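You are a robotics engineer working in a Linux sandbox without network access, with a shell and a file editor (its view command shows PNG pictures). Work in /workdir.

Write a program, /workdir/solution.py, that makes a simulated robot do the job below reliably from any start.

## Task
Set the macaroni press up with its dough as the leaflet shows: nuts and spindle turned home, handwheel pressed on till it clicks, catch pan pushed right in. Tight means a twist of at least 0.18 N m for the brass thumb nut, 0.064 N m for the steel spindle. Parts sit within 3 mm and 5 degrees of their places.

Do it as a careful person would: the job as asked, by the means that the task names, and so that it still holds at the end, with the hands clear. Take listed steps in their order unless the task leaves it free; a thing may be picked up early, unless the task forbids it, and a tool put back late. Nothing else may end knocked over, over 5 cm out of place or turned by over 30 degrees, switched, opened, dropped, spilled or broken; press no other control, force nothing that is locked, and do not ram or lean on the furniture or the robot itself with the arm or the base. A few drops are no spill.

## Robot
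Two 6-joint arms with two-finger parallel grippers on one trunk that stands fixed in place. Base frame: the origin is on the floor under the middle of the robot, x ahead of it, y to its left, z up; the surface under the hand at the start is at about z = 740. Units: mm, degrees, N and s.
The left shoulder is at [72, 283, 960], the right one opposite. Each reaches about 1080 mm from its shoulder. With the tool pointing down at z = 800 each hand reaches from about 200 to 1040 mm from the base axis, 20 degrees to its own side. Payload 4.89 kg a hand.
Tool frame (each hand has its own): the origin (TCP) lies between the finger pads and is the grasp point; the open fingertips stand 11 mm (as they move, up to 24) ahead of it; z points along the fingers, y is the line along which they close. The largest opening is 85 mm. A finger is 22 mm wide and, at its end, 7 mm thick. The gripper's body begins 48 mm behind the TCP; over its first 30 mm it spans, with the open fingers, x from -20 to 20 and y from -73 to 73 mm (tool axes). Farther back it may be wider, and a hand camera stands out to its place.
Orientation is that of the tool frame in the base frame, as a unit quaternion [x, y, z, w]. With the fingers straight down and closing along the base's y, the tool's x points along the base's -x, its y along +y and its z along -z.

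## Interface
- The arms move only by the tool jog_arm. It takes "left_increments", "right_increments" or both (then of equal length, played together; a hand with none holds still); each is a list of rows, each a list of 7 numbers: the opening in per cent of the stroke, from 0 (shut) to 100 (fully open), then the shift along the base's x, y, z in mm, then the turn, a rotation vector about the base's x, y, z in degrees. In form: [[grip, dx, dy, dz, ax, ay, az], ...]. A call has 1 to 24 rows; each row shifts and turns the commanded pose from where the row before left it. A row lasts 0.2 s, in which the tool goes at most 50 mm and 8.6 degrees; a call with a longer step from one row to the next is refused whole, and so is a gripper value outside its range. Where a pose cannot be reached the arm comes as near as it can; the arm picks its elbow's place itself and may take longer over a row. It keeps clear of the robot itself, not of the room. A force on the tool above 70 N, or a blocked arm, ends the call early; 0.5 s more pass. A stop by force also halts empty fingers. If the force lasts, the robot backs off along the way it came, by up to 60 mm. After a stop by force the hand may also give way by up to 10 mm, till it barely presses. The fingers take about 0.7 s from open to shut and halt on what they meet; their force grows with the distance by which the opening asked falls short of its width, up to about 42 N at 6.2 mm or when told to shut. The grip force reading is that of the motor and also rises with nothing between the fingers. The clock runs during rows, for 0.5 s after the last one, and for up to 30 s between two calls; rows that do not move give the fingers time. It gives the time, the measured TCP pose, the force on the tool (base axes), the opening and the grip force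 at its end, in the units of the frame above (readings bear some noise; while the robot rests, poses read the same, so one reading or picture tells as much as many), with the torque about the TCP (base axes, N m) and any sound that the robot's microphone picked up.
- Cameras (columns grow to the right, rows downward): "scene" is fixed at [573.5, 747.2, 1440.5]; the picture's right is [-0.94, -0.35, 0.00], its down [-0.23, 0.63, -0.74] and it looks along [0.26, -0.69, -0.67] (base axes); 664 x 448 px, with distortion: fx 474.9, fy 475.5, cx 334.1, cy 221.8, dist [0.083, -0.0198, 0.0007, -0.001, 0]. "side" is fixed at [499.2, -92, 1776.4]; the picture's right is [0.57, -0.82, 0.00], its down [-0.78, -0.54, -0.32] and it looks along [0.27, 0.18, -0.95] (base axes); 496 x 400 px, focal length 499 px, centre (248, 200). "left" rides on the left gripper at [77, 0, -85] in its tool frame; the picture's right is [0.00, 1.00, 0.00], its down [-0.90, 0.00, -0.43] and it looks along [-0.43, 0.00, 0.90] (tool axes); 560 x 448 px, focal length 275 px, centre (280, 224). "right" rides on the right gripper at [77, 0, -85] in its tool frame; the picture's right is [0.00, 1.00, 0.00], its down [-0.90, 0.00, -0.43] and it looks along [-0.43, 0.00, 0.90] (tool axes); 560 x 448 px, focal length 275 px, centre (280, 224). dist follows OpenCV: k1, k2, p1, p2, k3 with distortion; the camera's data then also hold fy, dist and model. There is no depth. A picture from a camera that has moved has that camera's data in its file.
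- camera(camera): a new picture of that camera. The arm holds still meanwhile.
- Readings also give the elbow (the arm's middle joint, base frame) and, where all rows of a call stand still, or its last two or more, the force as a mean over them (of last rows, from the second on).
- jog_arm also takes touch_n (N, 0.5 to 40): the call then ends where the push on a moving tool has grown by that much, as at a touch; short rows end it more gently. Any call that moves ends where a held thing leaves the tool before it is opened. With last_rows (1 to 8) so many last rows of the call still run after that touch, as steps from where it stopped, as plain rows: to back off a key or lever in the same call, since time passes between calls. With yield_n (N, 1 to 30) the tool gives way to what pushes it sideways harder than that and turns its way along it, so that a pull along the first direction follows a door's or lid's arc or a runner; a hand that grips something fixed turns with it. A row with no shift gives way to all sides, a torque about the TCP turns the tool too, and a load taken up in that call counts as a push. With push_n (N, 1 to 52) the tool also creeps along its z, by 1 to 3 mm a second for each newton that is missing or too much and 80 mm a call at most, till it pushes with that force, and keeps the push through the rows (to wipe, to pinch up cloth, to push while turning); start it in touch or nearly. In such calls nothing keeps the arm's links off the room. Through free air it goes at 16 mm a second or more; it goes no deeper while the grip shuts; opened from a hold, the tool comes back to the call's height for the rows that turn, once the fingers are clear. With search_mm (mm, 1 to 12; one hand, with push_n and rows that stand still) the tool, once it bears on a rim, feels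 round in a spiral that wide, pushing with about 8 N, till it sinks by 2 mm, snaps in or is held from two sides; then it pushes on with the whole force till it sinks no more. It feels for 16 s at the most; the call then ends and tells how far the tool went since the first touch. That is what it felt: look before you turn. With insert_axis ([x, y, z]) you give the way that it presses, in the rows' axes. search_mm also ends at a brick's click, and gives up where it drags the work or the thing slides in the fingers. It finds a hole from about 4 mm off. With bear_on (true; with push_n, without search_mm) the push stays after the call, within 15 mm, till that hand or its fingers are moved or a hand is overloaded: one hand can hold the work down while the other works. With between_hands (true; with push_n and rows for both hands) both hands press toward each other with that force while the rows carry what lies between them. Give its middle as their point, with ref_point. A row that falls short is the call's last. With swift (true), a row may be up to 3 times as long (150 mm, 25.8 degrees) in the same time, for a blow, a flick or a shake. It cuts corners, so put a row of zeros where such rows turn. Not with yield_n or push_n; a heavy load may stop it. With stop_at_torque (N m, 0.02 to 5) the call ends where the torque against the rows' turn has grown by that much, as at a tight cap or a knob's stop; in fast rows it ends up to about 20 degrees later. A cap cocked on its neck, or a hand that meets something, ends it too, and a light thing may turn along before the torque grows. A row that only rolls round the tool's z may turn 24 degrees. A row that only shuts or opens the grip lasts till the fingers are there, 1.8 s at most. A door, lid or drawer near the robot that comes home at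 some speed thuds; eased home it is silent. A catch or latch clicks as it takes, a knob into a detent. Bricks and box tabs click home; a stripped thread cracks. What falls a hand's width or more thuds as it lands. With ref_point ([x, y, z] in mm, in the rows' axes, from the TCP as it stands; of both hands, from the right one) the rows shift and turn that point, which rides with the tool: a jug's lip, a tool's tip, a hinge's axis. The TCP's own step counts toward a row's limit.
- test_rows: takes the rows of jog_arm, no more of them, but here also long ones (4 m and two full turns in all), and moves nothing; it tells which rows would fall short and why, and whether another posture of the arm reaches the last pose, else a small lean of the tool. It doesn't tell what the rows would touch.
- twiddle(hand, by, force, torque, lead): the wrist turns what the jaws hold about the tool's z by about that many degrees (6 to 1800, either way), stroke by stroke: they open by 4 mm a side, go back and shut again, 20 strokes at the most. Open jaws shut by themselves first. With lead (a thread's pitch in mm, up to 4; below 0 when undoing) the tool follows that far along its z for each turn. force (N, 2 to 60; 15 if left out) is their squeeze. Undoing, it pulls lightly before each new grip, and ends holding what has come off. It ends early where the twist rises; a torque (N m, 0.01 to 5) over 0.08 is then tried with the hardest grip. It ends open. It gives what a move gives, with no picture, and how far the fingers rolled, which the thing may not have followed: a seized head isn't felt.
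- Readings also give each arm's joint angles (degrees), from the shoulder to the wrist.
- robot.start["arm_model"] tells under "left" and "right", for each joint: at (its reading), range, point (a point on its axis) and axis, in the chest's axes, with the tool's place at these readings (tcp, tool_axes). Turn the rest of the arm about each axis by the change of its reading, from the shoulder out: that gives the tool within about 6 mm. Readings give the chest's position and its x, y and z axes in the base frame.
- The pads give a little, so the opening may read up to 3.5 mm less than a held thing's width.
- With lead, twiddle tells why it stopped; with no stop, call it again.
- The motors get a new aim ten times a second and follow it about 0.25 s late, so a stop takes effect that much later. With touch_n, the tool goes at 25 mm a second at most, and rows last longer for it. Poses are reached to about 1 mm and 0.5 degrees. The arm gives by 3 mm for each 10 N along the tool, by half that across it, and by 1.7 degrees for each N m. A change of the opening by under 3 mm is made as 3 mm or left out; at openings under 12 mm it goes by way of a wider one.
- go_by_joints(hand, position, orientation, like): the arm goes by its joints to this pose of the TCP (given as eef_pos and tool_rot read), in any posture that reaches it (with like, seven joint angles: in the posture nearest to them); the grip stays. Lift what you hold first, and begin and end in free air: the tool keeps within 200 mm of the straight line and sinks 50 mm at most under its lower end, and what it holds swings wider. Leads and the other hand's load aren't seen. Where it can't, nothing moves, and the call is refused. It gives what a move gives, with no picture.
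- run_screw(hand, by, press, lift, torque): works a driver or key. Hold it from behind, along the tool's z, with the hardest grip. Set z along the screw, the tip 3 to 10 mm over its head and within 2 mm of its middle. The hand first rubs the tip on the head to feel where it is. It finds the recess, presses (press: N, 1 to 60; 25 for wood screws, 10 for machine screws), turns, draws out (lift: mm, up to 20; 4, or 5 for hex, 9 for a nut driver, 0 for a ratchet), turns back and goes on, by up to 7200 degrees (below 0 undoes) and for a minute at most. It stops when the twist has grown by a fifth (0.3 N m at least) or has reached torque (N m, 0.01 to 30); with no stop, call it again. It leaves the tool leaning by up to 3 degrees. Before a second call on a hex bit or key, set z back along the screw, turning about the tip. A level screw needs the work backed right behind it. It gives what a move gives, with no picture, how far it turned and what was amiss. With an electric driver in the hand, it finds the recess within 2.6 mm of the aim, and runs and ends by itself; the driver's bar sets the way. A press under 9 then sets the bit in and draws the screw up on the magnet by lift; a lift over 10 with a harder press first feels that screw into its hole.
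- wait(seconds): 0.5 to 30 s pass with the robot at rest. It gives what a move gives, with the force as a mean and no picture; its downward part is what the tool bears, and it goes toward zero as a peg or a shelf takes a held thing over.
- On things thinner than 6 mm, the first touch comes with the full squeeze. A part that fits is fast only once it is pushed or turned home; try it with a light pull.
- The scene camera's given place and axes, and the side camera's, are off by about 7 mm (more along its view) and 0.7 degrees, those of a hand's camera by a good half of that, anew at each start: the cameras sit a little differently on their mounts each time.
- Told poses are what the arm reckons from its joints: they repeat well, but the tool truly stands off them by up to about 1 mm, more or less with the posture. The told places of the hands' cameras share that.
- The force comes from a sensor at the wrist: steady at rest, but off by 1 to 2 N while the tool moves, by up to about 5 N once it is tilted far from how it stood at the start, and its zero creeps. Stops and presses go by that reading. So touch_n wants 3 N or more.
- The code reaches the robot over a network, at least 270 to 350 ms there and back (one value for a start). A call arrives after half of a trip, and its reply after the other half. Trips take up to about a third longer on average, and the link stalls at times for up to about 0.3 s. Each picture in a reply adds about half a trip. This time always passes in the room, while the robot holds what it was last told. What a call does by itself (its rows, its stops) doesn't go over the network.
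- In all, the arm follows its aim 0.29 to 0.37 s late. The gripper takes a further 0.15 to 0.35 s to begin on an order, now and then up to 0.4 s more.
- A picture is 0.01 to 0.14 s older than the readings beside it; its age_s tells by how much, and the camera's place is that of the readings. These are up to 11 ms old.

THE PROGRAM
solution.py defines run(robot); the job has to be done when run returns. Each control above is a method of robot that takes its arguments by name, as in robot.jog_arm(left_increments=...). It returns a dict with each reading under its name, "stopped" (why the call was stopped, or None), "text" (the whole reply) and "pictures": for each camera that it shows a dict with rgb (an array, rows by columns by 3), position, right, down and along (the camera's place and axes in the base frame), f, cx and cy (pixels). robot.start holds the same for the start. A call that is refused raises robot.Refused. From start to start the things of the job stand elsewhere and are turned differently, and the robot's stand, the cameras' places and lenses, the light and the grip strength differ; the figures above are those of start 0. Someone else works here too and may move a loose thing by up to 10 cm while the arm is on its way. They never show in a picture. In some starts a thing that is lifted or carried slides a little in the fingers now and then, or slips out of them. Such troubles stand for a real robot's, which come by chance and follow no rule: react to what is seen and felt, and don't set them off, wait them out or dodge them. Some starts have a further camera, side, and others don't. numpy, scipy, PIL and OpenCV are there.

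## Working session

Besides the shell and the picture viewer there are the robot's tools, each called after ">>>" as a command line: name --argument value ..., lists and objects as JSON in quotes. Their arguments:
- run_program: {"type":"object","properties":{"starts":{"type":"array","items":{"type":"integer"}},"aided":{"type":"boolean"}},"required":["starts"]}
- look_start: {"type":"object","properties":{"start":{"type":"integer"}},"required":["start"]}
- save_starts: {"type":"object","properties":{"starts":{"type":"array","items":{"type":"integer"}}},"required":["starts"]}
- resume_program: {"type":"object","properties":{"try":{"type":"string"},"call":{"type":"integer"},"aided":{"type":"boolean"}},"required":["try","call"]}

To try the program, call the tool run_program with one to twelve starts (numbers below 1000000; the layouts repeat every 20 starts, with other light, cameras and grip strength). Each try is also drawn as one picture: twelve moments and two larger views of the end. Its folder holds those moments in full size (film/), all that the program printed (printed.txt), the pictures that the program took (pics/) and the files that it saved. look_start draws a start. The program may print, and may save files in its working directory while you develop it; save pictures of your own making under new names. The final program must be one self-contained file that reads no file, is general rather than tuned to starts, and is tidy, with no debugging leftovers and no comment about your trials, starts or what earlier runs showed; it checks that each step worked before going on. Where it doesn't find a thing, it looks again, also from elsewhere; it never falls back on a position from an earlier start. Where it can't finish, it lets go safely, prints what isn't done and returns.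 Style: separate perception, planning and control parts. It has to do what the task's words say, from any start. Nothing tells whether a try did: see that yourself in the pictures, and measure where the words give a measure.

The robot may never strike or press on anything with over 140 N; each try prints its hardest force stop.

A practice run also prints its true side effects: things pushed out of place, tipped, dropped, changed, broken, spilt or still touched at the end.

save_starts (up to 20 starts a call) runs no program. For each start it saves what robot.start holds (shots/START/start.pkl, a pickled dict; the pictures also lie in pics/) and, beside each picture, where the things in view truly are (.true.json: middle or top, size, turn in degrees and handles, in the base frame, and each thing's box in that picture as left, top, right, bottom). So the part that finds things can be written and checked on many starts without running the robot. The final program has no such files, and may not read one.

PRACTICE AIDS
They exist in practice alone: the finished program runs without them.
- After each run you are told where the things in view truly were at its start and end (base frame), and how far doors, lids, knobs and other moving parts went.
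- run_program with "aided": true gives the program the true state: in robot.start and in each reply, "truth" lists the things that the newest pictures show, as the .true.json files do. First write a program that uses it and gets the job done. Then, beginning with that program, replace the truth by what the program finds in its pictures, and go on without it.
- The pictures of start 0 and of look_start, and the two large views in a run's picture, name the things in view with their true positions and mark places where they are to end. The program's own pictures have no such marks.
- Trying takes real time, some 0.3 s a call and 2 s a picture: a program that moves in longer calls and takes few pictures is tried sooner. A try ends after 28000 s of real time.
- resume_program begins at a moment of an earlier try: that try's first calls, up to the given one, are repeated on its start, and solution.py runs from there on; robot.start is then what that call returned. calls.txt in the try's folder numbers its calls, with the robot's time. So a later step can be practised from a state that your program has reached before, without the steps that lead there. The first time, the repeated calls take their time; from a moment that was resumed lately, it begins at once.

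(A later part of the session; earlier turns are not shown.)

```bash
cd /workdir && sed -n 1,345p src/d_control.py
```

```text
# ======================================================================================
# Control
# ======================================================================================

PINCH = 43.8  # the opening at which the fingers hold the dough with some 2 N, well under what dents it
SEATED = 4.5  # a part that a picture shows no higher than this over its seat has gone in
CENTRED = 2.3  # dough that a picture shows no farther than this from the axis is left as it is
ATTEMPTS = 14


class Setback(Exception):
    """A step went wrong; another attempt may put it right."""


def steps_through(poses):
    return [np.r_[b.p - a.p, turn_between(a.R, b.R)] for a, b in zip(poses, poses[1:])]


def eased_steps(start, end, pace, roll=0.0):
    """Rows of a straight move that begins and ends at half its pace (mm a row)."""
    angle = abs(roll) + np.linalg.norm(turn_between(start.R, end.R @ turn(-UP * roll)))
    length = max(np.linalg.norm(end.p - start.p) / pace, angle / 8.3)
    if length < 0.003:
        return []
    count = int(np.ceil(length))
    shares = np.r_[0, (np.arange(count) + 0.5) / count, 1] if length > 0.3 else [0, 1]
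    return steps_through([between(start, end, roll, share) for share in shares])


def pause(rows):
    return [np.zeros(6)] * rows


class Arm:
    """The moves and readings of one arm."""

    def __init__(self, robot, side, scene):
        self.robot, self.side, self.scene = robot, side, scene
        self.outward = 1 if side == "left" else -1
        self.chain, self.camera = Chain(robot.start, side), Camera()
        self.opening, self.grasp, self.sounds = OPEN, None, ""
        self.offset = told_tool_pose(robot.start["pictures"][side]).p - robot.start[side + "_eef_pos"]
        self._take(robot.start)

    def _take(self, reply):
        self.reply = reply
        self.pose = Pose(self.read("eef_pos") + self.offset, Rotation.from_quat(self.read("tool_rot")).as_matrix())
        self.sounds += str(reply.get("heard") or "")

    def read(self, name):
        return np.array(self.reply[f"{self.side}_{name}"], float)

    @property
    def roll(self):
        return self.chain.sense * self.read("joint angles")[6]

    def look(self):
        picture = self.robot.camera(camera=self.side)["pictures"][self.side]
        return View(picture, self.camera, self.read("gripper_width"))

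    def jog(self, steps, **options):
        """Runs rows of shift and turn; tells why they were stopped, if they were."""
        for first in range(0, len(steps), 24):
            rows = [[100 * self.opening / OPEN, *map(float, step)] for step in steps[first:first + 24]]
            self._take(self.robot.jog_arm(**{self.side + "_increments": rows}, **options))
            if self.reply["stopped"]:
                return self.reply["stopped"]
        return None

    def move(self, steps):
        stopped = self.jog(steps)
        if stopped:
            raise Setback(stopped)

    def set_fingers(self, opening):
        self.opening = float(np.clip(opening, 0, OPEN))
        self.move(pause(1))

    def glide(self, pose, pace=20):
        self.move(eased_steps(self.pose, pose, pace) + pause(2))

    def travel(self, pose):
        """Goes up, across and down to a pose."""
        posture = self.chain.posture(pose)
        if posture is None:
            raise Setback("a pose is out of reach")
        roll = posture[0] - self.roll
        hand = self.grasp.load if self.grasp else hand_spheres(max(self.opening, self.read("gripper_width")))
        rise, fall = plan_route(self.scene, self.chain, self.pose, pose, roll, hand)
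        pace = 30 if self.grasp else 45
        self.move(eased_steps(self.pose, rise, pace) + eased_steps(rise, fall, pace, roll)
                  + eased_steps(fall, pose, 22) + pause(2))

    def creep(self, pose, pace=2.0, touch=5.0):
        """Goes toward a pose until something is touched; gives the way that is left."""
        start = self.pose
        angle = np.linalg.norm(turn_between(start.R, pose.R))
        count = int(max(np.linalg.norm(pose.p - start.p) / pace, angle / 2)) + 1
        if not self.jog(steps_through([between(start, pose, 0, i / count) for i in range(count + 1)]), touch_n=touch):
            self.jog(pause(2))
        return (pose.p - self.pose.p) @ unit(pose.p - start.p)

    def grip_force(self):
        """The middle one of three readings at rest."""
        forces = []
        for _ in range(3):
            self.jog(pause(1))
            forces.append(self.read("finger_force"))
        return np.median(forces)

    def loaded(self):
        """Whether anything is between the fingers, be they shut or only drawn up to the dough."""
        if self.opening:
            return self.read("finger_force") > 1 or self.grip_force() > 0.35
        return self.read("gripper_width") > 5

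    def holds(self, grip):
        return self.loaded() and (self.opening > 0 or abs(self.read("gripper_width") - grip.width) < 4.5)

    def park(self):
        self.opening = OPEN
        self.travel(Pose([430, self.outward * 420, 1040], pointing_down()))


class Screwing:
    """Turns a held nut or spindle home, stroke by stroke."""

    FIRST, LAST, UTMOST = -165.0, 135.0, 166.0  # the wrist's roll: a stroke's ends, and its limit in tightening

    def __init__(self, arm, seat):
        self.arm, self.thread, self.grip = arm, seat.thread, arm.grasp.grip
        self.home = arm.scene.stand(seat.pose.p)
        self.height = (arm.pose @ arm.grasp.hold.inverse()).p[2] - self.home[2]
        self.zero = 0.0

    @property
    def twist(self):
        return self.arm.read("moment")[2] - self.zero

    def _rows(self, angle, size, pitch):
        count = int(np.ceil(abs(angle) / size))
        return [np.r_[-UP * pitch * angle / count / 360, self.arm.pose.axis * angle / count]] * count if count else []

    def _turn(self, rows, **options):
        before = self.arm.roll
        stopped = self.arm.jog(rows, **options)
        self.height -= (self.arm.roll - before) / 360 * self.thread.pitch
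        if not self.arm.holds(self.grip):
            raise Setback("it left the fingers while it was turned")
        return stopped

    def catch(self):
        """The first stroke, about the thread's own axis and under a light push; the part has to sink with it."""
        arm, start, height = self.arm, self.arm.pose, self.height
        axis = (start @ arm.grasp.hold.inverse()).p
        poses = [Pose(axis, turn(-UP * angle)) @ start.shifted(-axis) for angle in np.arange(0, self.LAST - arm.roll, 8)]
        self._turn(steps_through(poses) + pause(1), push_n=5, stop_at_torque=2 * self.thread.torque)
        if start.p[2] - arm.pose.p[2] < 0.7 * (height - self.height) - 0.8:
            raise Setback("the thread does not catch")

    def regrip(self):
        """Rolls back with open fingers and only then lines up, since until it moves the arm stays as it was pulled."""
        arm, grip = self.arm, self.grip
        back = (arm.roll - self.FIRST + 4) // grip.spins.step * grip.spins.step
        arm.set_fingers(grip.width + 14)
        arm.move(self._rows(-back, 23, 0) + pause(2))
        arm.glide(Pose(self.home + UP * (max(self.height, 0) + grip.level), pointing_down(arm.pose.yaw + 180)), 10)
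        self.zero = arm.read("moment")[2]
        arm.set_fingers(0)

    def stroke(self):
        """Turns on, briskly while home is still far; tells whether the twist has risen."""
        pitch, angle = self.thread.pitch, self.LAST - self.arm.roll
        brisk = np.clip((self.height - 1.2) / pitch * 360, 0, angle)
        return self._turn(self._rows(brisk, 20, pitch) + self._rows(angle - brisk, 6, pitch), stop_at_torque=self.thread.snug)

    def tighten(self):
        """Turns on in small steps until the twist that stays at rest is high enough."""
        for _ in range(24):
            if self.arm.roll > self.UTMOST:
                break
            self._turn(self._rows(self.thread.step, self.thread.step, self.thread.pitch) + pause(2))
            if self.twist >= self.thread.torque:
                return True
        return False

    def drive(self):
        for _ in range(int(max(self.height, 0) / self.thread.pitch * 1.2) + 6):
            self.regrip()
            if self.stroke() and self.tighten():
                if abs(self.height) > 3.5:
                    raise Setback("it is tight, but not at the end of its thread")
                return
        raise Setback("it does not get tight")


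class Job:
    def __init__(self, robot):
        self.robot, self.scene = robot, Scene()
        self.left, self.right = self.arms = [Arm(robot, side, self.scene) for side in ("left", "right")]
        self.busy = self.left  # the arm that is over the table
        self.fitters = {}  # for each seat whose part has been taken, the arm that puts it in

    def use(self, arm):
        if self.busy is not arm:
            self.busy.park()
        self.busy = arm
        return arm

    def view_from(self, arm, position, yaw=0.0, lean=0.0):
        if not arm.grasp:
            arm.opening = OPEN
        hand = arm.grasp.load if arm.grasp else hand_spheres(OPEN + 10)
        arm.travel(plan_look(self.scene, arm.chain, position, yaw, lean, hand))
        return arm.look()

    # ---- finding things

    def stand_in(self, view):
        found = search([view], STAND, lattice(np.arange(400, 950, 6), np.arange(-350, 350, 6), [TABLE]))
        return found[0].pose if found and found[0].score > 0.4 else None

    def find_stand(self, arm):
        for x, y in ((700, 0), (600, 120), (780, -120), (520, -120), (800, 150)):
            self.scene.stand = self.stand_in(self.view_from(arm, [x, y * arm.outward, 1045])) or self.scene.stand
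            if self.scene.stand:
                return
        raise Setback("the stand is not to be seen")

    def calibrate(self, arm):
        views = []
        for yaw, lean, ahead, z in ((-60, 0, 30, 1000), (0, -12, 70, 1030), (60, 0, 30, 1000)):
            position = self.scene.stand.p * [1, 1, 0] + turn(UP * yaw * arm.outward) @ [ahead, 0, z]
            views.append(self.view_from(arm, position, yaw * arm.outward, lean))
        arm.camera.mount = NOMINAL_MOUNT
        self.scene.stand, support = calibrate(arm.camera, views, self.stand_in(views[1]) or self.scene.stand)
        if support < 0.5:
            self.scene.stand = None
            raise Setback("the stand does not look as it should")

    def follow_stand(self, views, *covers):
        """Brings the stand's pose up to date; the covers are placed shapes that may hide it besides its parts."""
        pose, support = track_stand(views, self.scene.stand, [*self.scene.press()[1:], *covers])
        if support < 0.46:
            self.scene.stand = self.stand_in(views[-1]) or self.scene.stand
            raise Setback("the stand is not where it was")
        self.scene.stand = pose

    def survey(self, arm, parts, wide=False):
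        """Looks over an arm's side of the table for parts."""
        scene = self.scene
        x, y = scene.stand.p[:2]
        spots = [(-50, 330, 1045), (110, 300, 1045), (30, 170, 1045)]
        spots += [(150, 90, 1000), (-110, 60, 1000), (-130, 280, 960), (60, 430, 960)] * wide
        views = [self.view_from(arm, [min(x + ahead, 850), y + aside * arm.outward, z]) for ahead, aside, z in spots]
        scene.views = [view for view in scene.views if view.camera is not arm.camera] + views
        if not scene.leaflet:
            found = search(views, LEAFLET, lattice(np.arange(x + 90, 1100, 5), np.arange(-300, 400, 5), [TABLE]))
            scene.leaflet = found[0].pose if found and found[0].score > SEEN else None
        cells = scene.cells(np.arange(330, FARTHEST, 3), y + arm.outward * np.arange(-60 * wide, 560 + 80 * wide, 3))
        for part in parts:
            earlier = [seen for seen in scene.loose if seen.part is part and (seen.middle[1] - y) * arm.outward > 0]
            missing = sum(seat.part is part for seat in self.undone())
            found = search(views, part, cells, [*part.rests, *part.fallen * wide], 30, earlier)
            found = sorted(map(scene.doubted, filter(scene.admits, found)), key=lambda seen: -seen.score)[:missing]
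            if len(found) == missing:
                scene.forget(*(seen for seen in earlier if seen.score < SURE or found[-1].score > SURE))
            for seen in found:
                if all(other.part is part or seen.score > other.score or np.linalg.norm(other.middle - seen.middle) > 22
                       for other in scene.loose):
                    scene.note(seen)

    def known(self, part):
        return best_of(seen for seen in self.scene.loose if seen.part is part)

    def fitter(self, seat):
        """The arm that puts a part in: that of the part's side, unless only the other reaches the seat."""
        seen = self.known(seat.part)
        arms = sorted(self.arms, key=lambda arm: arm.outward * (self.scene.stand.p[1] - seen.middle[1]))
        hover = self.scene.stand(seat.pose.p) + UP * (seat.rest + seat.hover + seat.part.grip.level + 6)
        return next((arm for arm in arms if arm.chain.reaches(hover)), arms[0])

    def fetcher(self, seen, fitter):
        """The fitter if it reaches a part well, else the arm whose shoulder is nearer."""
        if fitter.chain.reaches(np.r_[seen.middle[:2], 900]):
            return fitter
        return min(self.arms, key=lambda arm: np.linalg.norm(arm.chain.points[0] - seen.middle))

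    def locate(self, part):
        """A sighting of a part; where there is none, each side of the table is looked over again."""
        for arm in sorted(self.arms, key=lambda arm: arm is not self.busy):
            if not self.known(part) or self.known(part).score < SEEN:
                self.survey(self.use(arm), [part], wide=True)
        if not self.known(part):
            raise Setback("it is not to be seen")
        return self.known(part)

    def views_round(self, arm, aim, yaw, back=0):
        """Two views of a place, with the tool turned to either side and drawn back toward its camera."""
        return [self.view_from(arm, aim - turn(UP * yaw)[:, 0] * back, yaw)
                for yaw in sorted((-yaw, yaw), key=lambda yaw: abs(yaw + arm.roll))]

    def look_closely(self, arm, seen):
        """Two views from near by, four where there is doubt, and the sighting that they bear out."""
        scene, part = self.scene, seen.part
        for _ in range(3):
            aim = np.r_[seen.pose([0, -20 * (part is PAN), part.height / 2])[:2], 865 + max(part.height, 55) / 2]
            views = self.views_round(arm, aim, 40)
            scene.forget(seen)
            areas = [scene.cells_round(aim, reach) for reach in (70 if part in (PAN, SPINDLE) else 40, 150)]
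            found = recognise(views, part, areas, scene.admits)
            if not found or (np.linalg.norm(found.middle - seen.middle) < 30 and (found.score < SURE or found.pose.tilt > 2)):
                scene.note(found or seen)
                views += self.views_round(arm, aim, 130, 40)
                scene.forget(found or seen)
                found = recognise(views, part, areas, scene.admits)
            if found:
                scene.note(found)
                if np.linalg.norm(found.middle - seen.middle) < 30:
                    return views, found
            scene.mirages.append(seen)
            if not found:
                break
            seen = found
        raise Setback("it is not where it was")

    def find_holder(self, arm):
        """Looks, past the held spindle, for the block in which it stands."""
        scene = self.scene
        middle = (scene.holder or arm.pose).p
        for reach, aside in ((50, 55), (250, -80)):
            views = self.views_round(arm, [middle[0], middle[1] + aside, 900 + reach / 3], 40)
            found = recognise(views, HOLDER, [scene.cells_round(middle, reach)], scene.admits)
            if found and found.pose.tilt < 15:
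                scene.holder = found.pose
                return
        raise Setback("its holder is not to be seen")

    # ---- taking and putting down

    def fetch(self, seat):
        """Gets a part into the hand that is to put it in, by way of the table if need be; gives that arm."""
        for _ in range(7):
```

```bash
cd /workdir && sed -n 346,700p src/d_control.py
```

```text
            seen = self.locate(seat.part)
            fitter = self.fitter(seat)
            arm = self.use(self.fetcher(seen, fitter))
            if self.take(arm, seen) and arm is fitter:
                self.fitters[seat], arm.sounds = arm, ""
                return arm
            self.put_down(arm, fitter)
        raise Setback("it cannot be stood upright")

    def take(self, arm, seen):
        """Picks a part up; tells whether it is held fit for putting in."""
        scene, part = self.scene, seen.part
        views, seen = self.look_closely(arm, seen)
        cost, grasp = plan_pan_grasp(scene, arm.chain, seen) if part is PAN and seen.pose.tilt < 45 else (np.inf, None)
        by_handle = cost < 12 and scene.visit_cost(arm.chain, grasp.tool, grasp.hand, seen) < 2
        if not by_handle:
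            cost, grasp = plan_grasp(scene, arm.chain, seen)
        if cost > 12:
            raise Setback("there is no room to take it")
        scene.misses.append(grasp.tool)
        arm.opening = grasp.opening
        arm.travel(grasp.tool.shifted(-grasp.tool.axis * STANDOFF))
        views.append(arm.look())
        if fit(views[-1:], part.shape, seen.pose, six(1.5, 2), (4, 3, 2, 1.5))[1] < 0.35:
            raise Setback("it was moved")
        grasp.tool = grasp.tool.shifted(refine(views, part, seen.pose, six([1, 1, 0.3], 0.1), (3, 2, 1.5)).middle - seen.middle)
        if arm.creep(grasp.tool, 4) > 3.5:
            raise Setback("the fingers met something")
        grasp.hold = grasp.hold @ Pose(grasp.tool.inverse()(arm.pose.p) * [1, 0, 1])
        self.grip(arm, grasp)
        scene.forget(seen)
        scene.misses.clear()
        arm.glide(arm.pose.shifted(UP * (45 if part is SPINDLE else 25)), 10)
        if not arm.holds(grasp.grip):
            raise Setback("it slipped out")
        return by_handle if part is PAN else not grasp.lean and seen.pose.tilt < 8

    def grip(self, arm, grasp):
        if grasp.part is DOUGH:
            self.pinch(arm)
        else:
            arm.set_fingers(0)
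        if not arm.holds(grasp.grip):
            raise Setback("the fingers missed it")
        arm.grasp = grasp

    def pinch(self, arm):
        """Draws the fingers up to the dough. Where it gives way too easily, it is later taken across that line."""
        arm.opening = PINCH - 1.5 * self.scene.dented(arm.pose)
        arm.jog(pause(1))
        if 0.35 < arm.grip_force() < 1.3:
            self.scene.dents.append(arm.pose.R[:, 1])
            raise Setback("it gives way in the fingers")

    def check_hold(self, arm, view):
        grasp = arm.grasp
        expected = grasp.hold.inverse()
        squeeze = (arm.read("gripper_width") + 2.2) / 48 if grasp.part is DOUGH else 1
        pose, support = held_pose(view, grasp.part, expected, expected(grasp.grip.middle), squeeze)
        if not arm.holds(grasp.grip):
            raise Setback("it slipped out")
        if support > 0.4:
            grasp.hold = pose.inverse()

    def check_hold_and_stand(self, arm):
        view = arm.look()
        self.check_hold(arm, view)
        self.follow_stand([view], (arm.grasp.part.shape, view.tool @ arm.grasp.hold.inverse()))

    def let_go(self, arm, width, rise=45):
        arm.grasp = None
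        arm.set_fingers(width + 14)
        arm.glide(arm.pose.shifted(-arm.pose.axis * rise), 12)

    def put_down(self, arm, next_arm):
        """Sets the held part down on a free spot, as nearly upright as it can."""
        grasp, part = arm.grasp, arm.grasp.part
        in_holder = part is SPINDLE and not grasp.lays
        if in_holder:
            self.find_holder(arm)
        cost, spot = plan_put_down(self.scene, arm.chain, grasp, next_arm.chain)
        if cost > 12:
            raise Setback("there is no room to put it down")
        above = spot.shifted(UP * (46 if in_holder else 30))
        arm.travel(above @ grasp.hold)
        self.check_hold(arm, arm.look())
        arm.glide(above.shifted(-UP * 6) @ grasp.hold, 10)
        goal = spot.shifted(-UP * (1 if part is DOUGH else 3)) @ grasp.hold
        if arm.creep(goal, touch=3) > 22 and in_holder:
            arm.jog(pause(3), push_n=8, search_mm=10, insert_axis=[0, 0, -1])
            if arm.creep(Pose([*arm.pose.p[:2], goal.p[2]], arm.pose.R)) > 22:
                raise Setback("it does not go into its holder")
        self.scene.note(Sighting(part, spot, GUESSED))
        if part is DOUGH:
            self.scene.dents.clear()
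        self.let_go(arm, grasp.grip.width + 6 if spot.tilt < 1 or grasp.lays else OPEN)

    def free_hand(self, in_place):
        """Puts down what is still held (in place, or if it is stuck: on what is under it), opens and rises."""
        arm = self.busy
        arm.jog(pause(2))
        if arm.grasp and arm.loaded():
            if not in_place and arm.creep(arm.pose.shifted(UP * min(40, HIGHEST - arm.pose.p[2])), 3) < 10:
                self.put_down(arm, arm)
                return
            arm.creep(Pose([*arm.pose.p[:2], TABLE], arm.pose.R), 4, 3)
        if arm.grasp:
            self.scene.note(Sighting(arm.grasp.part, Pose([*arm.pose.p[:2], BOARD]), GUESSED))
        arm.grasp = None
        if arm.pose.p[2] < HIGHEST - 30:
            arm.set_fingers(max(arm.opening, arm.read("gripper_width") + 12))
            arm.creep(arm.pose.shifted(-arm.pose.axis * 30), 3, 6)

    # ---- putting the press together

    def bring(self, arm, seat):
        """Carries the held part to just over its seat and lines it up; gives where it is to be lowered to."""
        scene, grasp = self.scene, arm.grasp
        place = plan_seating(scene, arm.chain, grasp, seat)[1]
        if place is None:
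            raise Setback("its place is out of reach")
        for height in sorted({max(seat.hover, OVER_POSTS - place.p[2]), seat.hover}, reverse=True):
            over = arm.chain.within_reach(scene.stand @ place.shifted(UP * height) @ grasp.hold)
            if np.linalg.norm((arm.pose.p - over.p)[:2]) < 60 and np.linalg.norm(turn_between(arm.pose.R, over.R)) < 20:
                arm.glide(over, 15)
            else:
                arm.travel(over)
            self.check_hold_and_stand(arm)
        arm.glide(scene.stand @ place.shifted(UP * (seat.hover - 2)) @ grasp.hold, 10)
        return scene.stand @ place @ grasp.hold

    def lower(self, arm, seat, tool):
        """Lowers the held part until it bears, feeling round if it stands on a rim; tells whether it went in."""
        if seat.part is DOUGH:
            arm.creep(tool, touch=3)
        else:
            arm.creep(tool.shifted(-UP * (3 if seat.thread else 1)))
            if arm.pose.p[2] - tool.p[2] > seat.leeway:
                arm.jog(pause(3), push_n=10, search_mm=4, insert_axis=[0, 0, -1])
        if not arm.holds(arm.grasp.grip):
            raise Setback("it slipped out")
        return arm.pose.p[2] - tool.p[2] < seat.leeway

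    def take_in_place(self, arm, seat, height):
        """Takes hold of a part that stands in line over its seat; gives where it is to be lowered to."""
        scene = self.scene
        grasp = next(grasps(Sighting(seat.part, scene.stand @ seat.pose, GUESSED), seat.part.grip, [0]))[1]
        place = plan_seating(scene, arm.chain, grasp, seat)[1]
        if place is None:
            raise Setback("its place is out of reach")
        tool = scene.stand @ place @ grasp.hold
        arm.opening = grasp.opening
        arm.travel(tool.shifted(UP * (height - seat.rest + 25)))
        if arm.creep(tool.shifted(UP * (height - seat.rest))) > 3.5:
            raise Setback("the fingers met something")
        self.grip(arm, grasp)
        return tool

    def fasten(self, arm, seat, caught):
        """Screws or presses the lowered part home, if it is one that needs it, and lets go of it."""
        width = arm.grasp.grip.width
        if seat.thread:
            screwing = Screwing(arm, seat)
            if not caught:
                screwing.catch()
            arm.grasp = None
            screwing.drive()
        if seat.part is HANDWHEEL:
            for force in (18, 27, 36, 45):
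                if "snap" not in arm.sounds:
                    arm.jog(pause(6), push_n=force)
            arm.jog(pause(6), push_n=2, yield_n=3)
            if "snap" not in arm.sounds:
                raise Setback("it does not click")
        self.let_go(arm, width, 25)

    def view_of(self, seat, yaw=None, ahead=0):
        """A picture from just over a seat, or from ahead of it; without a yaw, the tool stays turned as it is."""
        arm, home = self.use(self.fitters[seat]), self.scene.stand @ seat.pose
        yaw = wrap(arm.pose.yaw + 180) if yaw is None else yaw
        view = self.view_from(arm, home.p + turn(UP * yaw) @ [ahead, 0, seat.part.height + 45], yaw)
        self.follow_stand([view], (seat.part.shape, home))
        return view

    def height_over(self, seat):
        """Looks, from up to three sides, how high a part stands over its seat; infinite if it is not there."""
        height = np.inf
        for yaw in (None, -35, 35):
            if height > SEATED:
                view = self.view_of(seat, yaw)
                height = min(height, height_over_seat(view, seat, self.scene.stand, self.scene.press()))
        return height

    def put_in(self, seat):
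        """Puts a part in, going on from where an earlier attempt has left it."""
        height = self.height_over(seat) if seat in self.fitters else np.inf
        if height == np.inf:
            arm = self.fetch(seat)
            if not any(self.lower(arm, seat, self.bring(arm, seat)) for _ in range(3)):
                raise Setback("it does not go in")
            self.fasten(arm, seat, caught=False)
        elif height > SEATED or seat.fast:
            arm = self.fitters[seat]
            tool = self.take_in_place(arm, seat, height)
            if height > seat.rest + seat.leeway and not self.lower(arm, seat, tool):
                raise Setback("it does not go in")
            self.fasten(arm, seat, caught=height < seat.rest - 2)
        if seat.fast:
            self.view_of(seat)  # the stand may have slid under the hand
        elif self.height_over(seat) > SEATED:
            self.scene.note(Sighting(seat.part, self.scene.stand @ seat.pose, GUESSED))
            raise Setback("it does not sit in its place")
        self.scene.settle(seat)

    def centre_dough(self):
        """Brings dough that has settled against the barrel's wall nearer to the axis, by the play of barrel and die."""
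        arm = self.fitters[DOUGH_SEAT]
        for _ in range(3):
            view = self.view_of(DOUGH_SEAT, ahead=60)  # the camera looks straight down the bore
            offset = dough_offset(view, self.scene.stand @ DOUGH_SEAT.pose)
            if np.linalg.norm(offset) < CENTRED:
                break
            self.take_in_place(arm, BARREL_SEAT, 0)
            arm.grasp = None
            arm.creep(arm.pose.shifted(-3 * unit(offset)), 0.5, 12)
            self.let_go(arm, BARREL.grip.width, 25)

    def pan_pose(self):
        """Looks where the pan lies between the rails, in the stand's frame; None if it does not."""
        scene, arm = self.scene, self.use(self.fitters[PAN_HOME])
        inward = scene.stand.R[:, 1]
        yaw = np.degrees(np.arctan2(inward[1], inward[0]))
        views = [self.view_from(arm, scene.stand.p - inward * 60 + UP * 260, wrap(yaw + side)) for side in (-30, 30)]
        self.follow_stand(views)
        pose = pan_between_rails(views, scene.stand, scene.press())
        if pose:
            scene.loose = [seen for seen in scene.loose if seen.part is not PAN]
        return pose

    def lay_pan(self):
        """Leads the pan's nose under the deck and sets it down between the rails, unless it is there; gives its pose."""
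        laid = self.pan_pose() if PAN_HOME in self.fitters else None
        if laid:
            return laid
        scene, arm = self.scene, self.fetch(PAN_HOME)
        grasp = arm.grasp
        entry = plan_pan_entry(scene, arm.chain, grasp)[1]
        if entry is None:
            raise Setback("its place is out of reach")
        arm.travel(arm.chain.within_reach(scene.stand @ entry.shifted(UP * (PAN_HOVER + 40)) @ grasp.hold))
        self.check_hold_and_stand(arm)
        way = [scene.stand @ pose @ grasp.hold for pose in (entry.shifted(UP * PAN_HOVER), entry, PAN_LAID.shifted(UP * PAN_LIFT))]
        arm.glide(way[0], 10)
        for last, pose in zip(way, way[1:]):
            if arm.creep(pose, 3, 4) > 4:
                arm.creep(last, 3)
                raise Setback("it meets the press")
        arm.creep(scene.stand @ PAN_LAID.shifted(-UP * 2) @ grasp.hold, 1.5, 4)
        arm.grasp = None
        arm.set_fingers(grasp.opening)
        arm.glide(arm.pose.shifted(UP * 40), 10)
        laid = self.pan_pose()
        if not laid:
            scene.note(Sighting(PAN, scene.stand @ PAN_LAID, GUESSED))
            raise Setback("it does not lie between the rails")
        return laid

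    def push_pan(self):
        scene = self.scene
        way = 10 - self.lay_pan().p[1]
        plans = [(*plan_pan_push(scene, arm.chain, way), arm) for arm in self.arms]
        cost, home, arm = min(plans, key=lambda plan: plan[0] + 0.1 * (plan[2] is not self.busy))
        if cost > 12:
            raise Setback("there is no room to push it")
        inward = scene.stand.R[:, 1]
        self.fitters[PAN_HOME] = self.use(arm)
        arm.set_fingers(0)
        arm.travel(home.shifted(UP * 35 - inward * way))
        if arm.creep(home.shifted(-inward * way), 3) > 3:
            raise Setback("the fingers met something")
        left = arm.creep(home.shifted(inward * 10), 2, 6)
        if left > 12.5:
            left = arm.creep(home.shifted(inward * 10), 1, 12)
        arm.glide(arm.pose.shifted(-inward * 15), 8)
        arm.glide(arm.pose.shifted(UP * 50), 12)
        pose = self.pan_pose()
        if not (pose.p[1] > -1.5 if pose else 1.5 < left < 12.5):  # seen to be in, or hidden and felt at its stop
            raise Setback("it is not right in")
        scene.settle(PAN_HOME)

    # ---- the whole job

    def get_to_know(self, arm, parts):
        self.use(arm)
        if not self.scene.stand:
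            self.find_stand(arm)
        self.calibrate(arm)
        self.survey(arm, parts)

    def tried(self, name, step, *arguments):
        """Tells whether a step went through; prints the trouble if it did not."""
        try:
            step(*arguments)
        except (Setback, self.robot.Refused) as trouble:
            print(f"{name}: {trouble}")
            return False
        return True

    def attempt(self, name, step, *arguments):
        """Repeats a step until it goes through, each time with an empty hand and now and then a fresh look round."""
        for count in range(1, ATTEMPTS + 1):
            if self.tried(name, step, *arguments):
                print(f"{name}: done")
                return
            if not any(self.tried(name, self.free_hand, in_place) for in_place in (False, False, True)):
                break
            if count % 2 == 0 and self.scene.stand:
                self.tried(name, self.survey, self.busy, list(dict.fromkeys(seat.part for seat in self.undone())))
        raise Setback(f"{name}: given up")

    def undone(self):
        return [seat for seat in [*SEATS, PAN_HOME] if seat not in self.scene.seated]

    def assemble(self):
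        self.attempt("right side", self.get_to_know, self.right, [BRIDGE, NUT, SPINDLE, HANDWHEEL])
        self.attempt("left side", self.get_to_know, self.left, [DIE, BARREL, DOUGH, PLUNGER, PAN])
        self.attempt("pan found", self.locate, PAN)
        pan_turn = plan_pan_turn(self.scene, self.fitter(PAN_HOME).chain, self.known(PAN))
        for count, seat in enumerate(SEATS):
            if count == pan_turn:
                self.attempt("pan laid ready", self.lay_pan)
            self.attempt(seat.part.name, self.put_in, seat)
            if seat is DOUGH_SEAT:
                self.attempt("dough centred", self.centre_dough)
        self.attempt("pan", self.push_pan)


def run(robot):
    job = Job(robot)
    if not job.tried("press", job.assemble):
        print("Not in place:", ", ".join(seat.part.name for seat in job.undone()))
    job.tried("hands clear", job.busy.park)
```

```bash
cd /workdir && cat src/b_perception.py
```

```text
# ======================================================================================
# Perception
# ======================================================================================

SEEN = 0.42  # the score from which a sighting is believed
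SURE = 0.56  # and from which a close one needs no second look
GUESSED = 1.0  # the score of a place where a part was let go or lost: it is looked for there first
NOMINAL_MOUNT = Pose([77.1, 0.0, -85.15], turn([0, -25.52, 0]) @ turn([0, 0, 90]))

# Ranges of log(green), log(red / green) and log(green / blue), each less that of the table.
COLOURS = dict(
    table=((-0.9, 0.2), (-0.06, 0.09), (-0.1, 0.12)),
    wood=((-0.9, 0.15), (0.09, 0.35), (0.2, 0.6)),
    plain=((-0.9, 0.5), (-0.1, 0.2), (-0.2, 0.25)),
    white=((-0.2, 0.5), (-0.12, 0.05), (-0.2, 0.02)),
    dough=((-0.35, 0.3), (-0.06, 0.115), (0.13, 0.6)),
    shaded_dough=((-1.1, 0.3), (0, 0.3), (0.25, 0.7)),
    brass=((-1.6, 0.4), (-0.15, 0.8), (0.68, 3)),
    red=((-3, 0), (0.5, 2), (-0.2, 0.55)),
    black=((-3, -0.7), (-0.2, 0.3), (-0.3, 0.2)),
    shade=((-4, -0.55), (-0.1, 0.5), (-0.2, 0.7)),
    steel=((-1.1, -0.12), (-0.1, 0.3), (-0.15, 0.24)))


class Camera:
    """A hand camera: where it sits on the tool, as far as that is known."""

    def __init__(self):
        self.mount = NOMINAL_MOUNT


def told_tool_pose(picture):
    axes = np.column_stack([picture["right"], picture["down"], picture["along"]])
    return Pose(picture["position"], Rotation.from_matrix(axes).as_matrix()) @ NOMINAL_MOUNT.inverse()


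class View:
    """A picture with the tool pose that it was taken from."""

    def __init__(self, picture, camera, width):
        self.camera = camera
        self.tool = told_tool_pose(picture)
        self.f, self.centre = picture["f"], np.array([picture["cx"], picture["cy"]]) - 0.5
        self.rgb = picture["rgb"]
        self.image = cv2.GaussianBlur(self.rgb.astype(np.float32), (0, 0), 0.6)
        self.free = self._unhidden_by_hand(width)
        self._colours = {}

    @property
    def eye(self):
        return self.tool @ self.camera.mount

    def _unhidden_by_hand(self, width):
        hand = np.zeros(self.rgb.shape[:2], np.uint8)
        for corners in finger_hulls(width):
            ahead = self.camera.mount.inverse()(corners)
            pixels = ahead[:, :2] / np.maximum(ahead[:, 2:], 5) * self.f + self.centre
            cv2.fillConvexPoly(hand, cv2.convexHull(pixels.astype(np.int32)), 1)
        hand[-55:] = hand[0] = hand[:, 0] = hand[:, -1] = 1
        return cv2.dilate(hand, np.ones((9, 9), np.uint8)) == 0

    @cached_property
    def _tones(self):
        red, green, blue = np.log(self.image + 8).transpose(2, 0, 1)
        tones = np.stack([green, red - green, green - blue], -1)
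        pale = self.free & (green > 4.35) & (red > blue) & (tones[..., 1] < 0.22) & (tones[..., 2] < 0.33)
        return tones - np.median(tones[pale if pale.any() else self.free], axis=0)

    def colour(self, name):
        """How well each pixel has a colour, from 0 to 1."""
        if name == "ribs":
            return self.ribs
        if name not in self._colours:
            low, high = np.array(COLOURS[name]).T
            inside = np.minimum(self._tones - low, high - self._tones) / [0.12, 0.04, 0.04]
            self._colours[name] = np.clip(0.5 + inside, 0, 1).prod(2).astype(np.float32)
        return self._colours[name]

    def _slopes(self, blur):
        du, dv = (cv2.Sobel(self.image, cv2.CV_32F, *order, scale=1 / 8) for order in ((1, 0), (0, 1)))
        return [cv2.GaussianBlur(square.sum(2), (0, 0), blur) for square in (du * du, dv * dv, du * dv)]

    @cached_property
    def grain(self):
        """Cosine and sine of twice the direction across the nearby edge, fading where there is none."""
        uu, vv, uv = self._slopes(1.3)
        return np.stack([uu - vv, 2 * uv], -1) / (uu + vv + 40)[..., None]

    @cached_property
    def ribs(self):
        """How far edges of more than one direction crowd round each pixel, from 0 to 1."""
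        uu, vv, uv = self._slopes(1.8)
        return np.clip(np.sqrt(0.51 * (uu + vv) - np.hypot((uu - vv) / 2, uv)) / 4 - 0.75, 0, 1)

    def hint(self, name):
        """Where a thing of this colour may be: the colour close by and an edge not far off."""
        edge = cv2.dilate((np.linalg.norm(self.grain, axis=2) > 0.5) * self.free.view(np.uint8), np.ones((61, 61)))
        return cv2.dilate(self.colour(name) * self.free, np.ones((9, 9))) * edge

    def project(self, points):
        ahead = self.eye.inverse()(points)
        return ahead[..., :2] / np.maximum(ahead[..., 2:], 1) * self.f + self.centre

    def shows(self, pixels):
        size = np.array(self.free.shape[::-1])
        index = np.clip(np.rint(pixels), 0, size - 1).astype(int)
        return self.free[index[..., 1], index[..., 0]]

    def sample(self, pixels, image=None):
        """Interpolated values at a two-dimensional array of pixels."""
        return np.concatenate([cv2.remap(self.image if image is None else image, rows.astype(np.float32), None,
                                         cv2.INTER_LINEAR, borderMode=cv2.BORDER_REPLICATE)
                               for rows in np.array_split(pixels, 1 + len(pixels) // 30000)])

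    def uncovered(self, points, covers):
        """Which points none of the placed shapes hides."""
        return ~np.any([shape.hides(at.inverse()(points), at.inverse()(self.eye.p), margin=1.0) for shape, at in covers], axis=0)


def expected_edges(view, shape, pose, covers=()):
    """Edge points of a placed shape that a view should show, their pixels and the edges' normals there."""
    points, tangents = shape.edges(pose.inverse()(view.eye.p))
    points, tangents = pose(points), tangents @ pose.R.T
    pixels = view.project(points)
    seen = (view.shows(pixels) | (shape is PADS)) & view.uncovered(points, covers)
    along = unit(view.project(points + 0.5 * tangents) - pixels)
    return points[seen], pixels[seen], np.c_[-along[:, 1], along[:, 0]][seen]


def nearest_edges(view, pixels, normals, reach):
    """Looks along each normal for the picture's edge; gives its offset in pixels and how clear it is."""
    if not len(pixels):
        return np.zeros(0), np.zeros(0)
    steps = np.arange(-np.ceil(reach) - 2, np.ceil(reach) + 2.1, 0.5)
    line = pixels[:, None] + steps[None, :, None] * normals[:, None]
    aside = np.c_[normals[:, 1], -normals[:, 0]][:, None]
    profile = sum(view.sample(line + shift * aside) for shift in (-1, 0, 1)) / 3
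    slope = np.linalg.norm(profile[:, 2:] - profile[:, :-2], axis=2)
    before, here, after, steps = slope[:, :-2], slope[:, 1:-1], slope[:, 2:], steps[2:-2]
    merit = np.sqrt(here) * np.exp(-(steps / reach) ** 2) * (here >= before) * (here > after)
    rows, best = np.arange(len(pixels)), merit.argmax(1)
    before, here, after = before[rows, best], here[rows, best], after[rows, best]
    offset = steps[best] + 0.25 * (before - after) / np.minimum(before - 2 * here + after, -1e-6)
    clear = np.where(merit[rows, best] > 0, here ** 2 / (here ** 2 + 8.0 ** 2), 0)
    return np.where(clear > 0, offset, 0), clear


def edge_equations(view, shape, pose, reach, covers=()):
    """One row an edge point: how it moves with the pose (6), with the mount (6), its offset and its clarity."""
    points, pixels, normals = expected_edges(view, shape, pose, covers)
    eye = view.eye
    ahead = eye.inverse()(points)
    pull = np.c_[normals, -(normals * ahead[:, :2]).sum(1) / ahead[:, 2]] * view.f / ahead[:, 2:] @ eye.R.T
    by_pose = np.c_[pull, np.cross(points - pose.p, pull)] * (shape is not PADS)
    by_mount = -np.c_[pull @ view.tool.R, np.cross(points - eye.p, pull) @ view.tool.R]
    return np.column_stack([by_pose, by_mount, *nearest_edges(view, pixels, normals, reach)])


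def robust_step(equations, reach, strayed, slack):
    """Least-squares step that ignores stray edges and is drawn back to the first guess."""
    jacobian, offset, clear = equations[:, :len(slack)], equations[:, -2], equations[:, -1]
    stiffness, step = 1 / slack ** 2, np.zeros(len(slack))
    for scale in (0.6 * reach, 0.4 * reach, 0.3 * reach):
        weight = clear / (1 + ((offset - jacobian @ step) / scale) ** 2) / max(1, reach / 2) ** 2
        step = np.linalg.solve(jacobian.T * weight @ jacobian + np.diag(stiffness),
                               jacobian.T @ (weight * offset) - stiffness * strayed)
    return step


def six(shift, degrees):
    return np.r_[np.broadcast_to(shift, 3), np.radians(np.broadcast_to(degrees, 3))]


def gap(start, end):
    return six(end.p - start.p, turn_between(start.R, end.R))


def stepped(pose, step):
    return Pose(pose.p + step[:3], turn(np.degrees(step[3:])) @ pose.R)


def fit(views, shape, guess, slack, reaches=(6, 4, 3, 2, 2, 1.5, 1.5), covers=()):
    """Moves a shape until its edges lie on those of the pictures; gives the pose and the share of edges found."""
    pose, support = guess, 0.0
    for reach in reaches:
        equations = np.vstack([edge_equations(view, shape, pose, reach, covers) for view in views])
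        if len(equations) < 8:
            return guess, 0.0
        support = np.mean(equations[:, -1] * np.exp(-equations[:, -2] ** 2 / 2))
        pose = stepped(pose, robust_step(equations, reach, gap(guess, pose), slack))
    return pose, support


def best_fit(views, shape, guesses, *terms):
    return max((fit(views, shape, guess, *terms) for guess in guesses), key=lambda fitted: fitted[1])


def calibrate(camera, views, guess):
    """Fits the camera's mount and the stand's pose to views of the stand taken with open fingers."""
    pose, slack = guess, np.r_[six([10, 10, 0.3], [0.02, 0.02, 5]), six(2, 0.15)]
    for i, reach in enumerate((12, 10, 8, 6, 4, 3, 2, 4, 3, 2, 1.5, 1.5)):
        equations = [edge_equations(view, STAND.shape, pose, reach) for view in views]
        if i > 6:
            equations += [edge_equations(view, PADS, view.tool, reach) for view in views]
        step = robust_step(np.vstack(equations), reach,
                           np.r_[gap(guess, pose), gap(NOMINAL_MOUNT, camera.mount)], slack)
        pose, camera.mount = stepped(pose, step[:6]), stepped(camera.mount, step[6:])
    return fit(views, STAND.shape, pose, slack[:6], (1.5,))


def track_stand(views, earlier, covers):
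    """The stand's pose near an earlier one and its support; it is taken to have slid only if that fits far better."""
    guess, reaches = Pose([*earlier.p[:2], TABLE], turn(UP * earlier.yaw)), (5, 3, 2, 1.5, 1.5)
    unmoved = fit(views, STAND.shape, guess, six([2, 2, 0.5], [0.02, 0.02, 1]), reaches, covers)
    others = [guess @ Pose(by, turn(UP * yaw)) for by in np.r_[ring(4, 0, 6), ring(9, 0, 10)] for yaw in (-3, 3)]
    slid = best_fit(views, STAND.shape, others, six([4, 4, 0.5], [0.02, 0.02, 3]), reaches, covers)
    return slid if slid[1] > unmoved[1] + 0.1 else unmoved


@dataclass(eq=False)
class Sighting:
    part: Part
    pose: Pose
    score: float

    @property
    def middle(self):
        return self.pose([0, 0, self.part.height / 2])


def seen_mean(views, points, value):
    """Mean of value(view, pixels) over the points of each row and the views that show them."""
    total = count = 0
    for view in views:
        pixels = view.project(points)
        seen = view.shows(pixels)
        total, count = total + (value(view, pixels) * seen).sum(1), count + seen.sum(1)
    return total / np.maximum(count, 0.8 * points.shape[1])


def has_colour(views, points, name):
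    return seen_mean(views, points, lambda view, pixels: view.sample(pixels, view.colour(name)))


def colour_match(views, part, origins, R):
    return np.min([has_colour(views, origins[:, None] + points @ R.T, name) for name, points in part.patches_in(R)], axis=0)


def edge_match(views, part, origins, R, count):
    """Rough agreement of the part's upper edges with the pictures, for many places at once."""
    points, tangents = part.shape.edges(R[2] * 1e4 + 1)
    chosen = np.linspace(0, len(points) - 1, count).astype(int)
    points, tangents = origins[:, None] + points[chosen] @ R.T, tangents[chosen] @ R.T

    def agreement(view, pixels):
        du, dv = unit(view.project(points + tangents) - pixels).transpose(2, 0, 1)
        grain = view.sample(pixels, view.grain)
        return grain[..., 0] * (dv * dv - du * du) - grain[..., 1] * 2 * du * dv

    return seen_mean(views, points, agreement)


def likely_poses(views, part, cells, rests, count):
    """The best poses of a part that rests with its most telling patch over one of the cells."""
    @cache
    def hinted(name, height):
        above = cells[:, None] + UP * height
        return cells[np.max([view.sample(view.project(above), view.hint(name))[:, 0] for view in views], 0) > 0.5]

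    found, on_holder = [], [(R, 24) for R in rests if part is SPINDLE and abs(R[2, 2]) < 0.15]
    for R, raised in [(R, 0) for R in rests] + on_holder:
        name, patch = part.patches_in(R)[0]
        anchor = R @ patch.mean(0)
        lift = 0 if part is LEAFLET else raised - part.shape.lowest(R)
        origins = hinted(name, round(lift + anchor[2])) + [-anchor[0], -anchor[1], lift]
        if not len(origins):
            continue
        colour = np.sqrt(colour_match(views, part, origins, R))
        best = np.flatnonzero(colour > 0.55)
        for samples, keep in ((11, 400), (40, 40)):
            score = colour[best] * edge_match(views, part, origins[best], R, samples) if len(best) else np.zeros(0)
            best, score = best[np.argsort(-score)[:keep]], np.sort(score)[::-1]
        found += [Sighting(part, Pose(origin, R), value) for origin, value in zip(origins[best], score)]
    kept = []
    for sighting in sorted(found, key=lambda s: -s.score):
        rivals = [other for other in kept if np.linalg.norm(other.middle - sighting.middle) < 20]
        if len(rivals) < 3 and not any(np.allclose(other.pose.R, sighting.pose.R) for other in rivals):
            kept.append(sighting)
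            if len(kept) == count:
                break
    return [sighting.pose for sighting in kept]


def rhythm(view, pose):
    """Share of the changes in brightness along a spindle's shank that keep time with its thread."""
    heights = np.arange(3, 59, 0.8)
    lines = pose(lattice([-3, 0, 3], [-3, 0, 3], heights)).reshape(9, -1, 3)
    changes = np.diff(view.sample(view.project(lines)).mean(2))
    waves = np.exp(2j * np.pi * np.outer(heights[1:], [0.96, 1, 1.04]) / SPINDLE_THREAD.pitch)
    return 2 * (np.abs(changes @ waves) ** 2).sum(0).max() / ((changes ** 2 + 1).sum() * changes.shape[1])


def refine(views, part, guess, slack, reaches=(5, 4, 3, 2, 2, 1.5, 1.5)):
    pose, support = fit(views, part.shape, guess, slack, reaches)
    if part.patches_in(pose.R) is RIBS:
        support *= min(1, 0.5 + 1.5 * max(rhythm(view, pose) for view in views))
    return Sighting(part, pose, support * np.sqrt(colour_match(views, part, pose.p[None], pose.R)[0]))


def search(views, part, cells, rests=None, count=6, earlier=()):
    """Sightings of a part over the cells or where it was seen earlier, one for each place, the best first."""
    slack = six([6, 6, 0.3], [0.02, 0.02, 5]) if part in (STAND, LEAFLET) else six(4, 8)
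    guesses = likely_poses(views, part, cells, rests or part.rests, count) + [seen.pose for seen in earlier]
    kept = []
    for sighting in sorted((refine(views, part, guess, slack) for guess in guesses), key=lambda s: -s.score):
        if all(np.linalg.norm(other.middle - sighting.middle) > 20 for other in kept):
            kept.append(sighting)
    return kept


def levelled(R):
    """The nearest orientation with the axis straight up or down."""
    axis = R[:, 2] * np.sign(R[2, 2])
    return turn(unit(np.cross(axis, UP)) * np.degrees(np.arccos(min(axis[2], 1)))) @ R


def best_of(sightings):
    return max(sightings, key=lambda seen: seen.score, default=None)


def borne(seen):
    """A sighting, marked down as far as it floats over or sinks into what could bear the part."""
    levels = np.r_[LEVELS, [BOARD + 17, BOARD + 24] * (seen.part is SPINDLE)]
    astray = np.abs(levels - seen.pose.p[2] - seen.part.shape.lowest(seen.pose.R)).min()
    return Sighting(seen.part, seen.pose, seen.score * np.exp(-max(0, astray / 10 - 0.2) ** 2))


def examine(views, rough):
    """Settles from close views how a part rests: flat on the table or a board, or else leaning."""
    part, R = rough.part, rough.pose.R
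    flat = turn(UP * np.degrees(np.arctan2(R[1, 2], R[0, 2]))) @ part.on_side if lying(R) else levelled(R)
    top = np.r_[rough.pose([0, 0, 0.8 * part.height])[:2], 0]

    def resting(R, ground):
        return Pose(top - R[:, 2] * [1, 1, 0] * 0.8 * part.height + UP * (ground - part.shape.lowest(R)), R)

    level = best_of(refine(views, part, resting(flat, z), six([4, 4, 0.2], [0.01, 0.01, 8])) for z in (BOARD, TABLE))
    guesses = [rough.pose] + [resting(turn(axes[:, 1] * 11) @ flat, TABLE) for axes in turned(360, 90, flat)]
    leaning = best_of(borne(refine(views, part, guess, six(4, 8))) for guess in guesses)
    return leaning if leaning.score > level.score + 0.07 else level


def evidence(views, seen):
    """Edges found less edges missed: unlike the score, it favours a pose that explains more of the picture."""
    return (seen.score - 0.35) * sum(len(expected_edges(view, seen.part.shape, seen.pose)[0]) for view in views)


def recognise(views, part, areas, admits):
    """The best sighting of a part in close views, whichever way up, from the first area with a sure one on."""
    found, best = [], None
    for cells in areas:
        found += [examine(views, rough) for _, rests in groupby([*part.rests, *part.fallen], lambda R: round(R[2, 2], 2))
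                  for rough in search(views, part, cells, list(rests), 4)[:1] if rough.score > 0.8 * SEEN]
        best = max(filter(admits, found), default=None,
                   key=lambda seen: evidence(views, seen) * (1.1 if seen.pose.tilt < 60 else 1))
        if best and best.score > SURE:
            break
    return best


def held_pose(view, part, expected, pivot, squeeze):
    """A held part's pose in the tool frame, squeezed as it is: it may have slid between the pads or swung."""
    view = copy(view)
    view.tool = Pose(np.zeros(3), np.diag([1, squeeze, 1]))
    if len(expected_edges(view, part.shape, expected)[0]) < 0.3 * len(part.shape.edges(expected.inverse()(view.eye.p))[0]):
        return expected, 0.0

    def after(moves, slack, reaches):
        guesses = [Pose(pivot + UP * slide, turn([0, swing, 0])) @ expected.shifted(-pivot) for slide, swing in moves]
        return best_fit([view], part.shape, guesses, slack, reaches)

    unmoved = expected, after([(0, 0)], six([0.4, 0.3, 0.4], 0.3), (2, 1.5, 1.5))[1]
    slid = after([(2, 0), (6, 0), (10, 0)], six([0.4, 0.3, 3], 0.3), (4, 3, 2, 1.5, 1.5))
    swung = after([(0, 0), (5, 0), (0, -9), (0, 9)], six([2, 0.3, 3], [0.3, 4, 0.3]), (7, 5, 3, 2, 1.5, 1.5))
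    return max(((0, unmoved), (0.1, slid), (0.22, swung)), key=lambda case: case[1][1] - case[0])[1]


def on_press(views, part, guesses, slack, covers):
    """The best sighting near one of the guesses of a part that the press may largely hide; None if there is none."""
    name, patch = part.patches[0]
    found = []
    for guess in guesses:
        pose, support = fit(views, part.shape, guess, slack, (4, 3, 2, 1.5, 1.5), covers)
        patches = [(view, pose(patch)[view.uncovered(pose(patch), covers)]) for view in views]
        colour = max((has_colour([view], points[None], name)[0] for view, points in patches if len(points)), default=0)
        found.append(Sighting(part, pose, support * (1 if part is BARREL else np.sqrt(colour))))
    return best_of(seen for seen in found if seen.score > SEEN)


def height_over_seat(view, seat, stand, covers):
    """How high a part stands over its seat; infinite if it is not in line with it."""
    home = stand @ seat.pose
    if seat.part is DOUGH:
        return 0 if has_colour([view], home(ring(10, DOUGH.height))[None], "shaded_dough")[0] > 0.6 else np.inf
    guesses = [home @ Pose(UP * height, R) for height in np.arange(0, seat.mouth + 3, 4)
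               for R in (SPINDLE.rests if seat.part is SPINDLE else UPRIGHT)]
    seen = on_press([view], seat.part, guesses, six([1, 1, 3], [3, 3, 6]), covers)
    if seen and np.linalg.norm((seen.pose.p - home.p)[:2]) < 4:
        return seen.pose.p[2] - home.p[2]
    return np.inf


def dough_offset(view, home):
    """How far, and to which side, the dough in the barrel stands off its place."""
    guesses = [home.shifted(by) for by in lattice([-2, 0, 2], [-2, 0, 2], [0])]
    pose = best_fit([view], Shape(1).circle(23.1, 52.6), guesses, six([2, 2, 0.3], 0.05), (2, 2, 1.5, 1.5))[0]
    return (pose.p - home.p) * [1, 1, 0]


def pan_between_rails(views, stand, covers):
    """The pan's pose in the stand's frame; None if it does not lie in its track."""
    guesses = [stand @ PAN_HOME.pose.shifted([0, -way, 0]) for way in range(0, 72, 6)]
    seen = on_press(views, PAN, guesses, six([2, 4, 1], [1, 1, 3]), covers)
    pose = seen and stand.inverse() @ seen.pose
    return pose if seen and abs(pose.p[0]) < 4 and abs(pose.yaw) < 7 and pose.tilt < 6 else None
```

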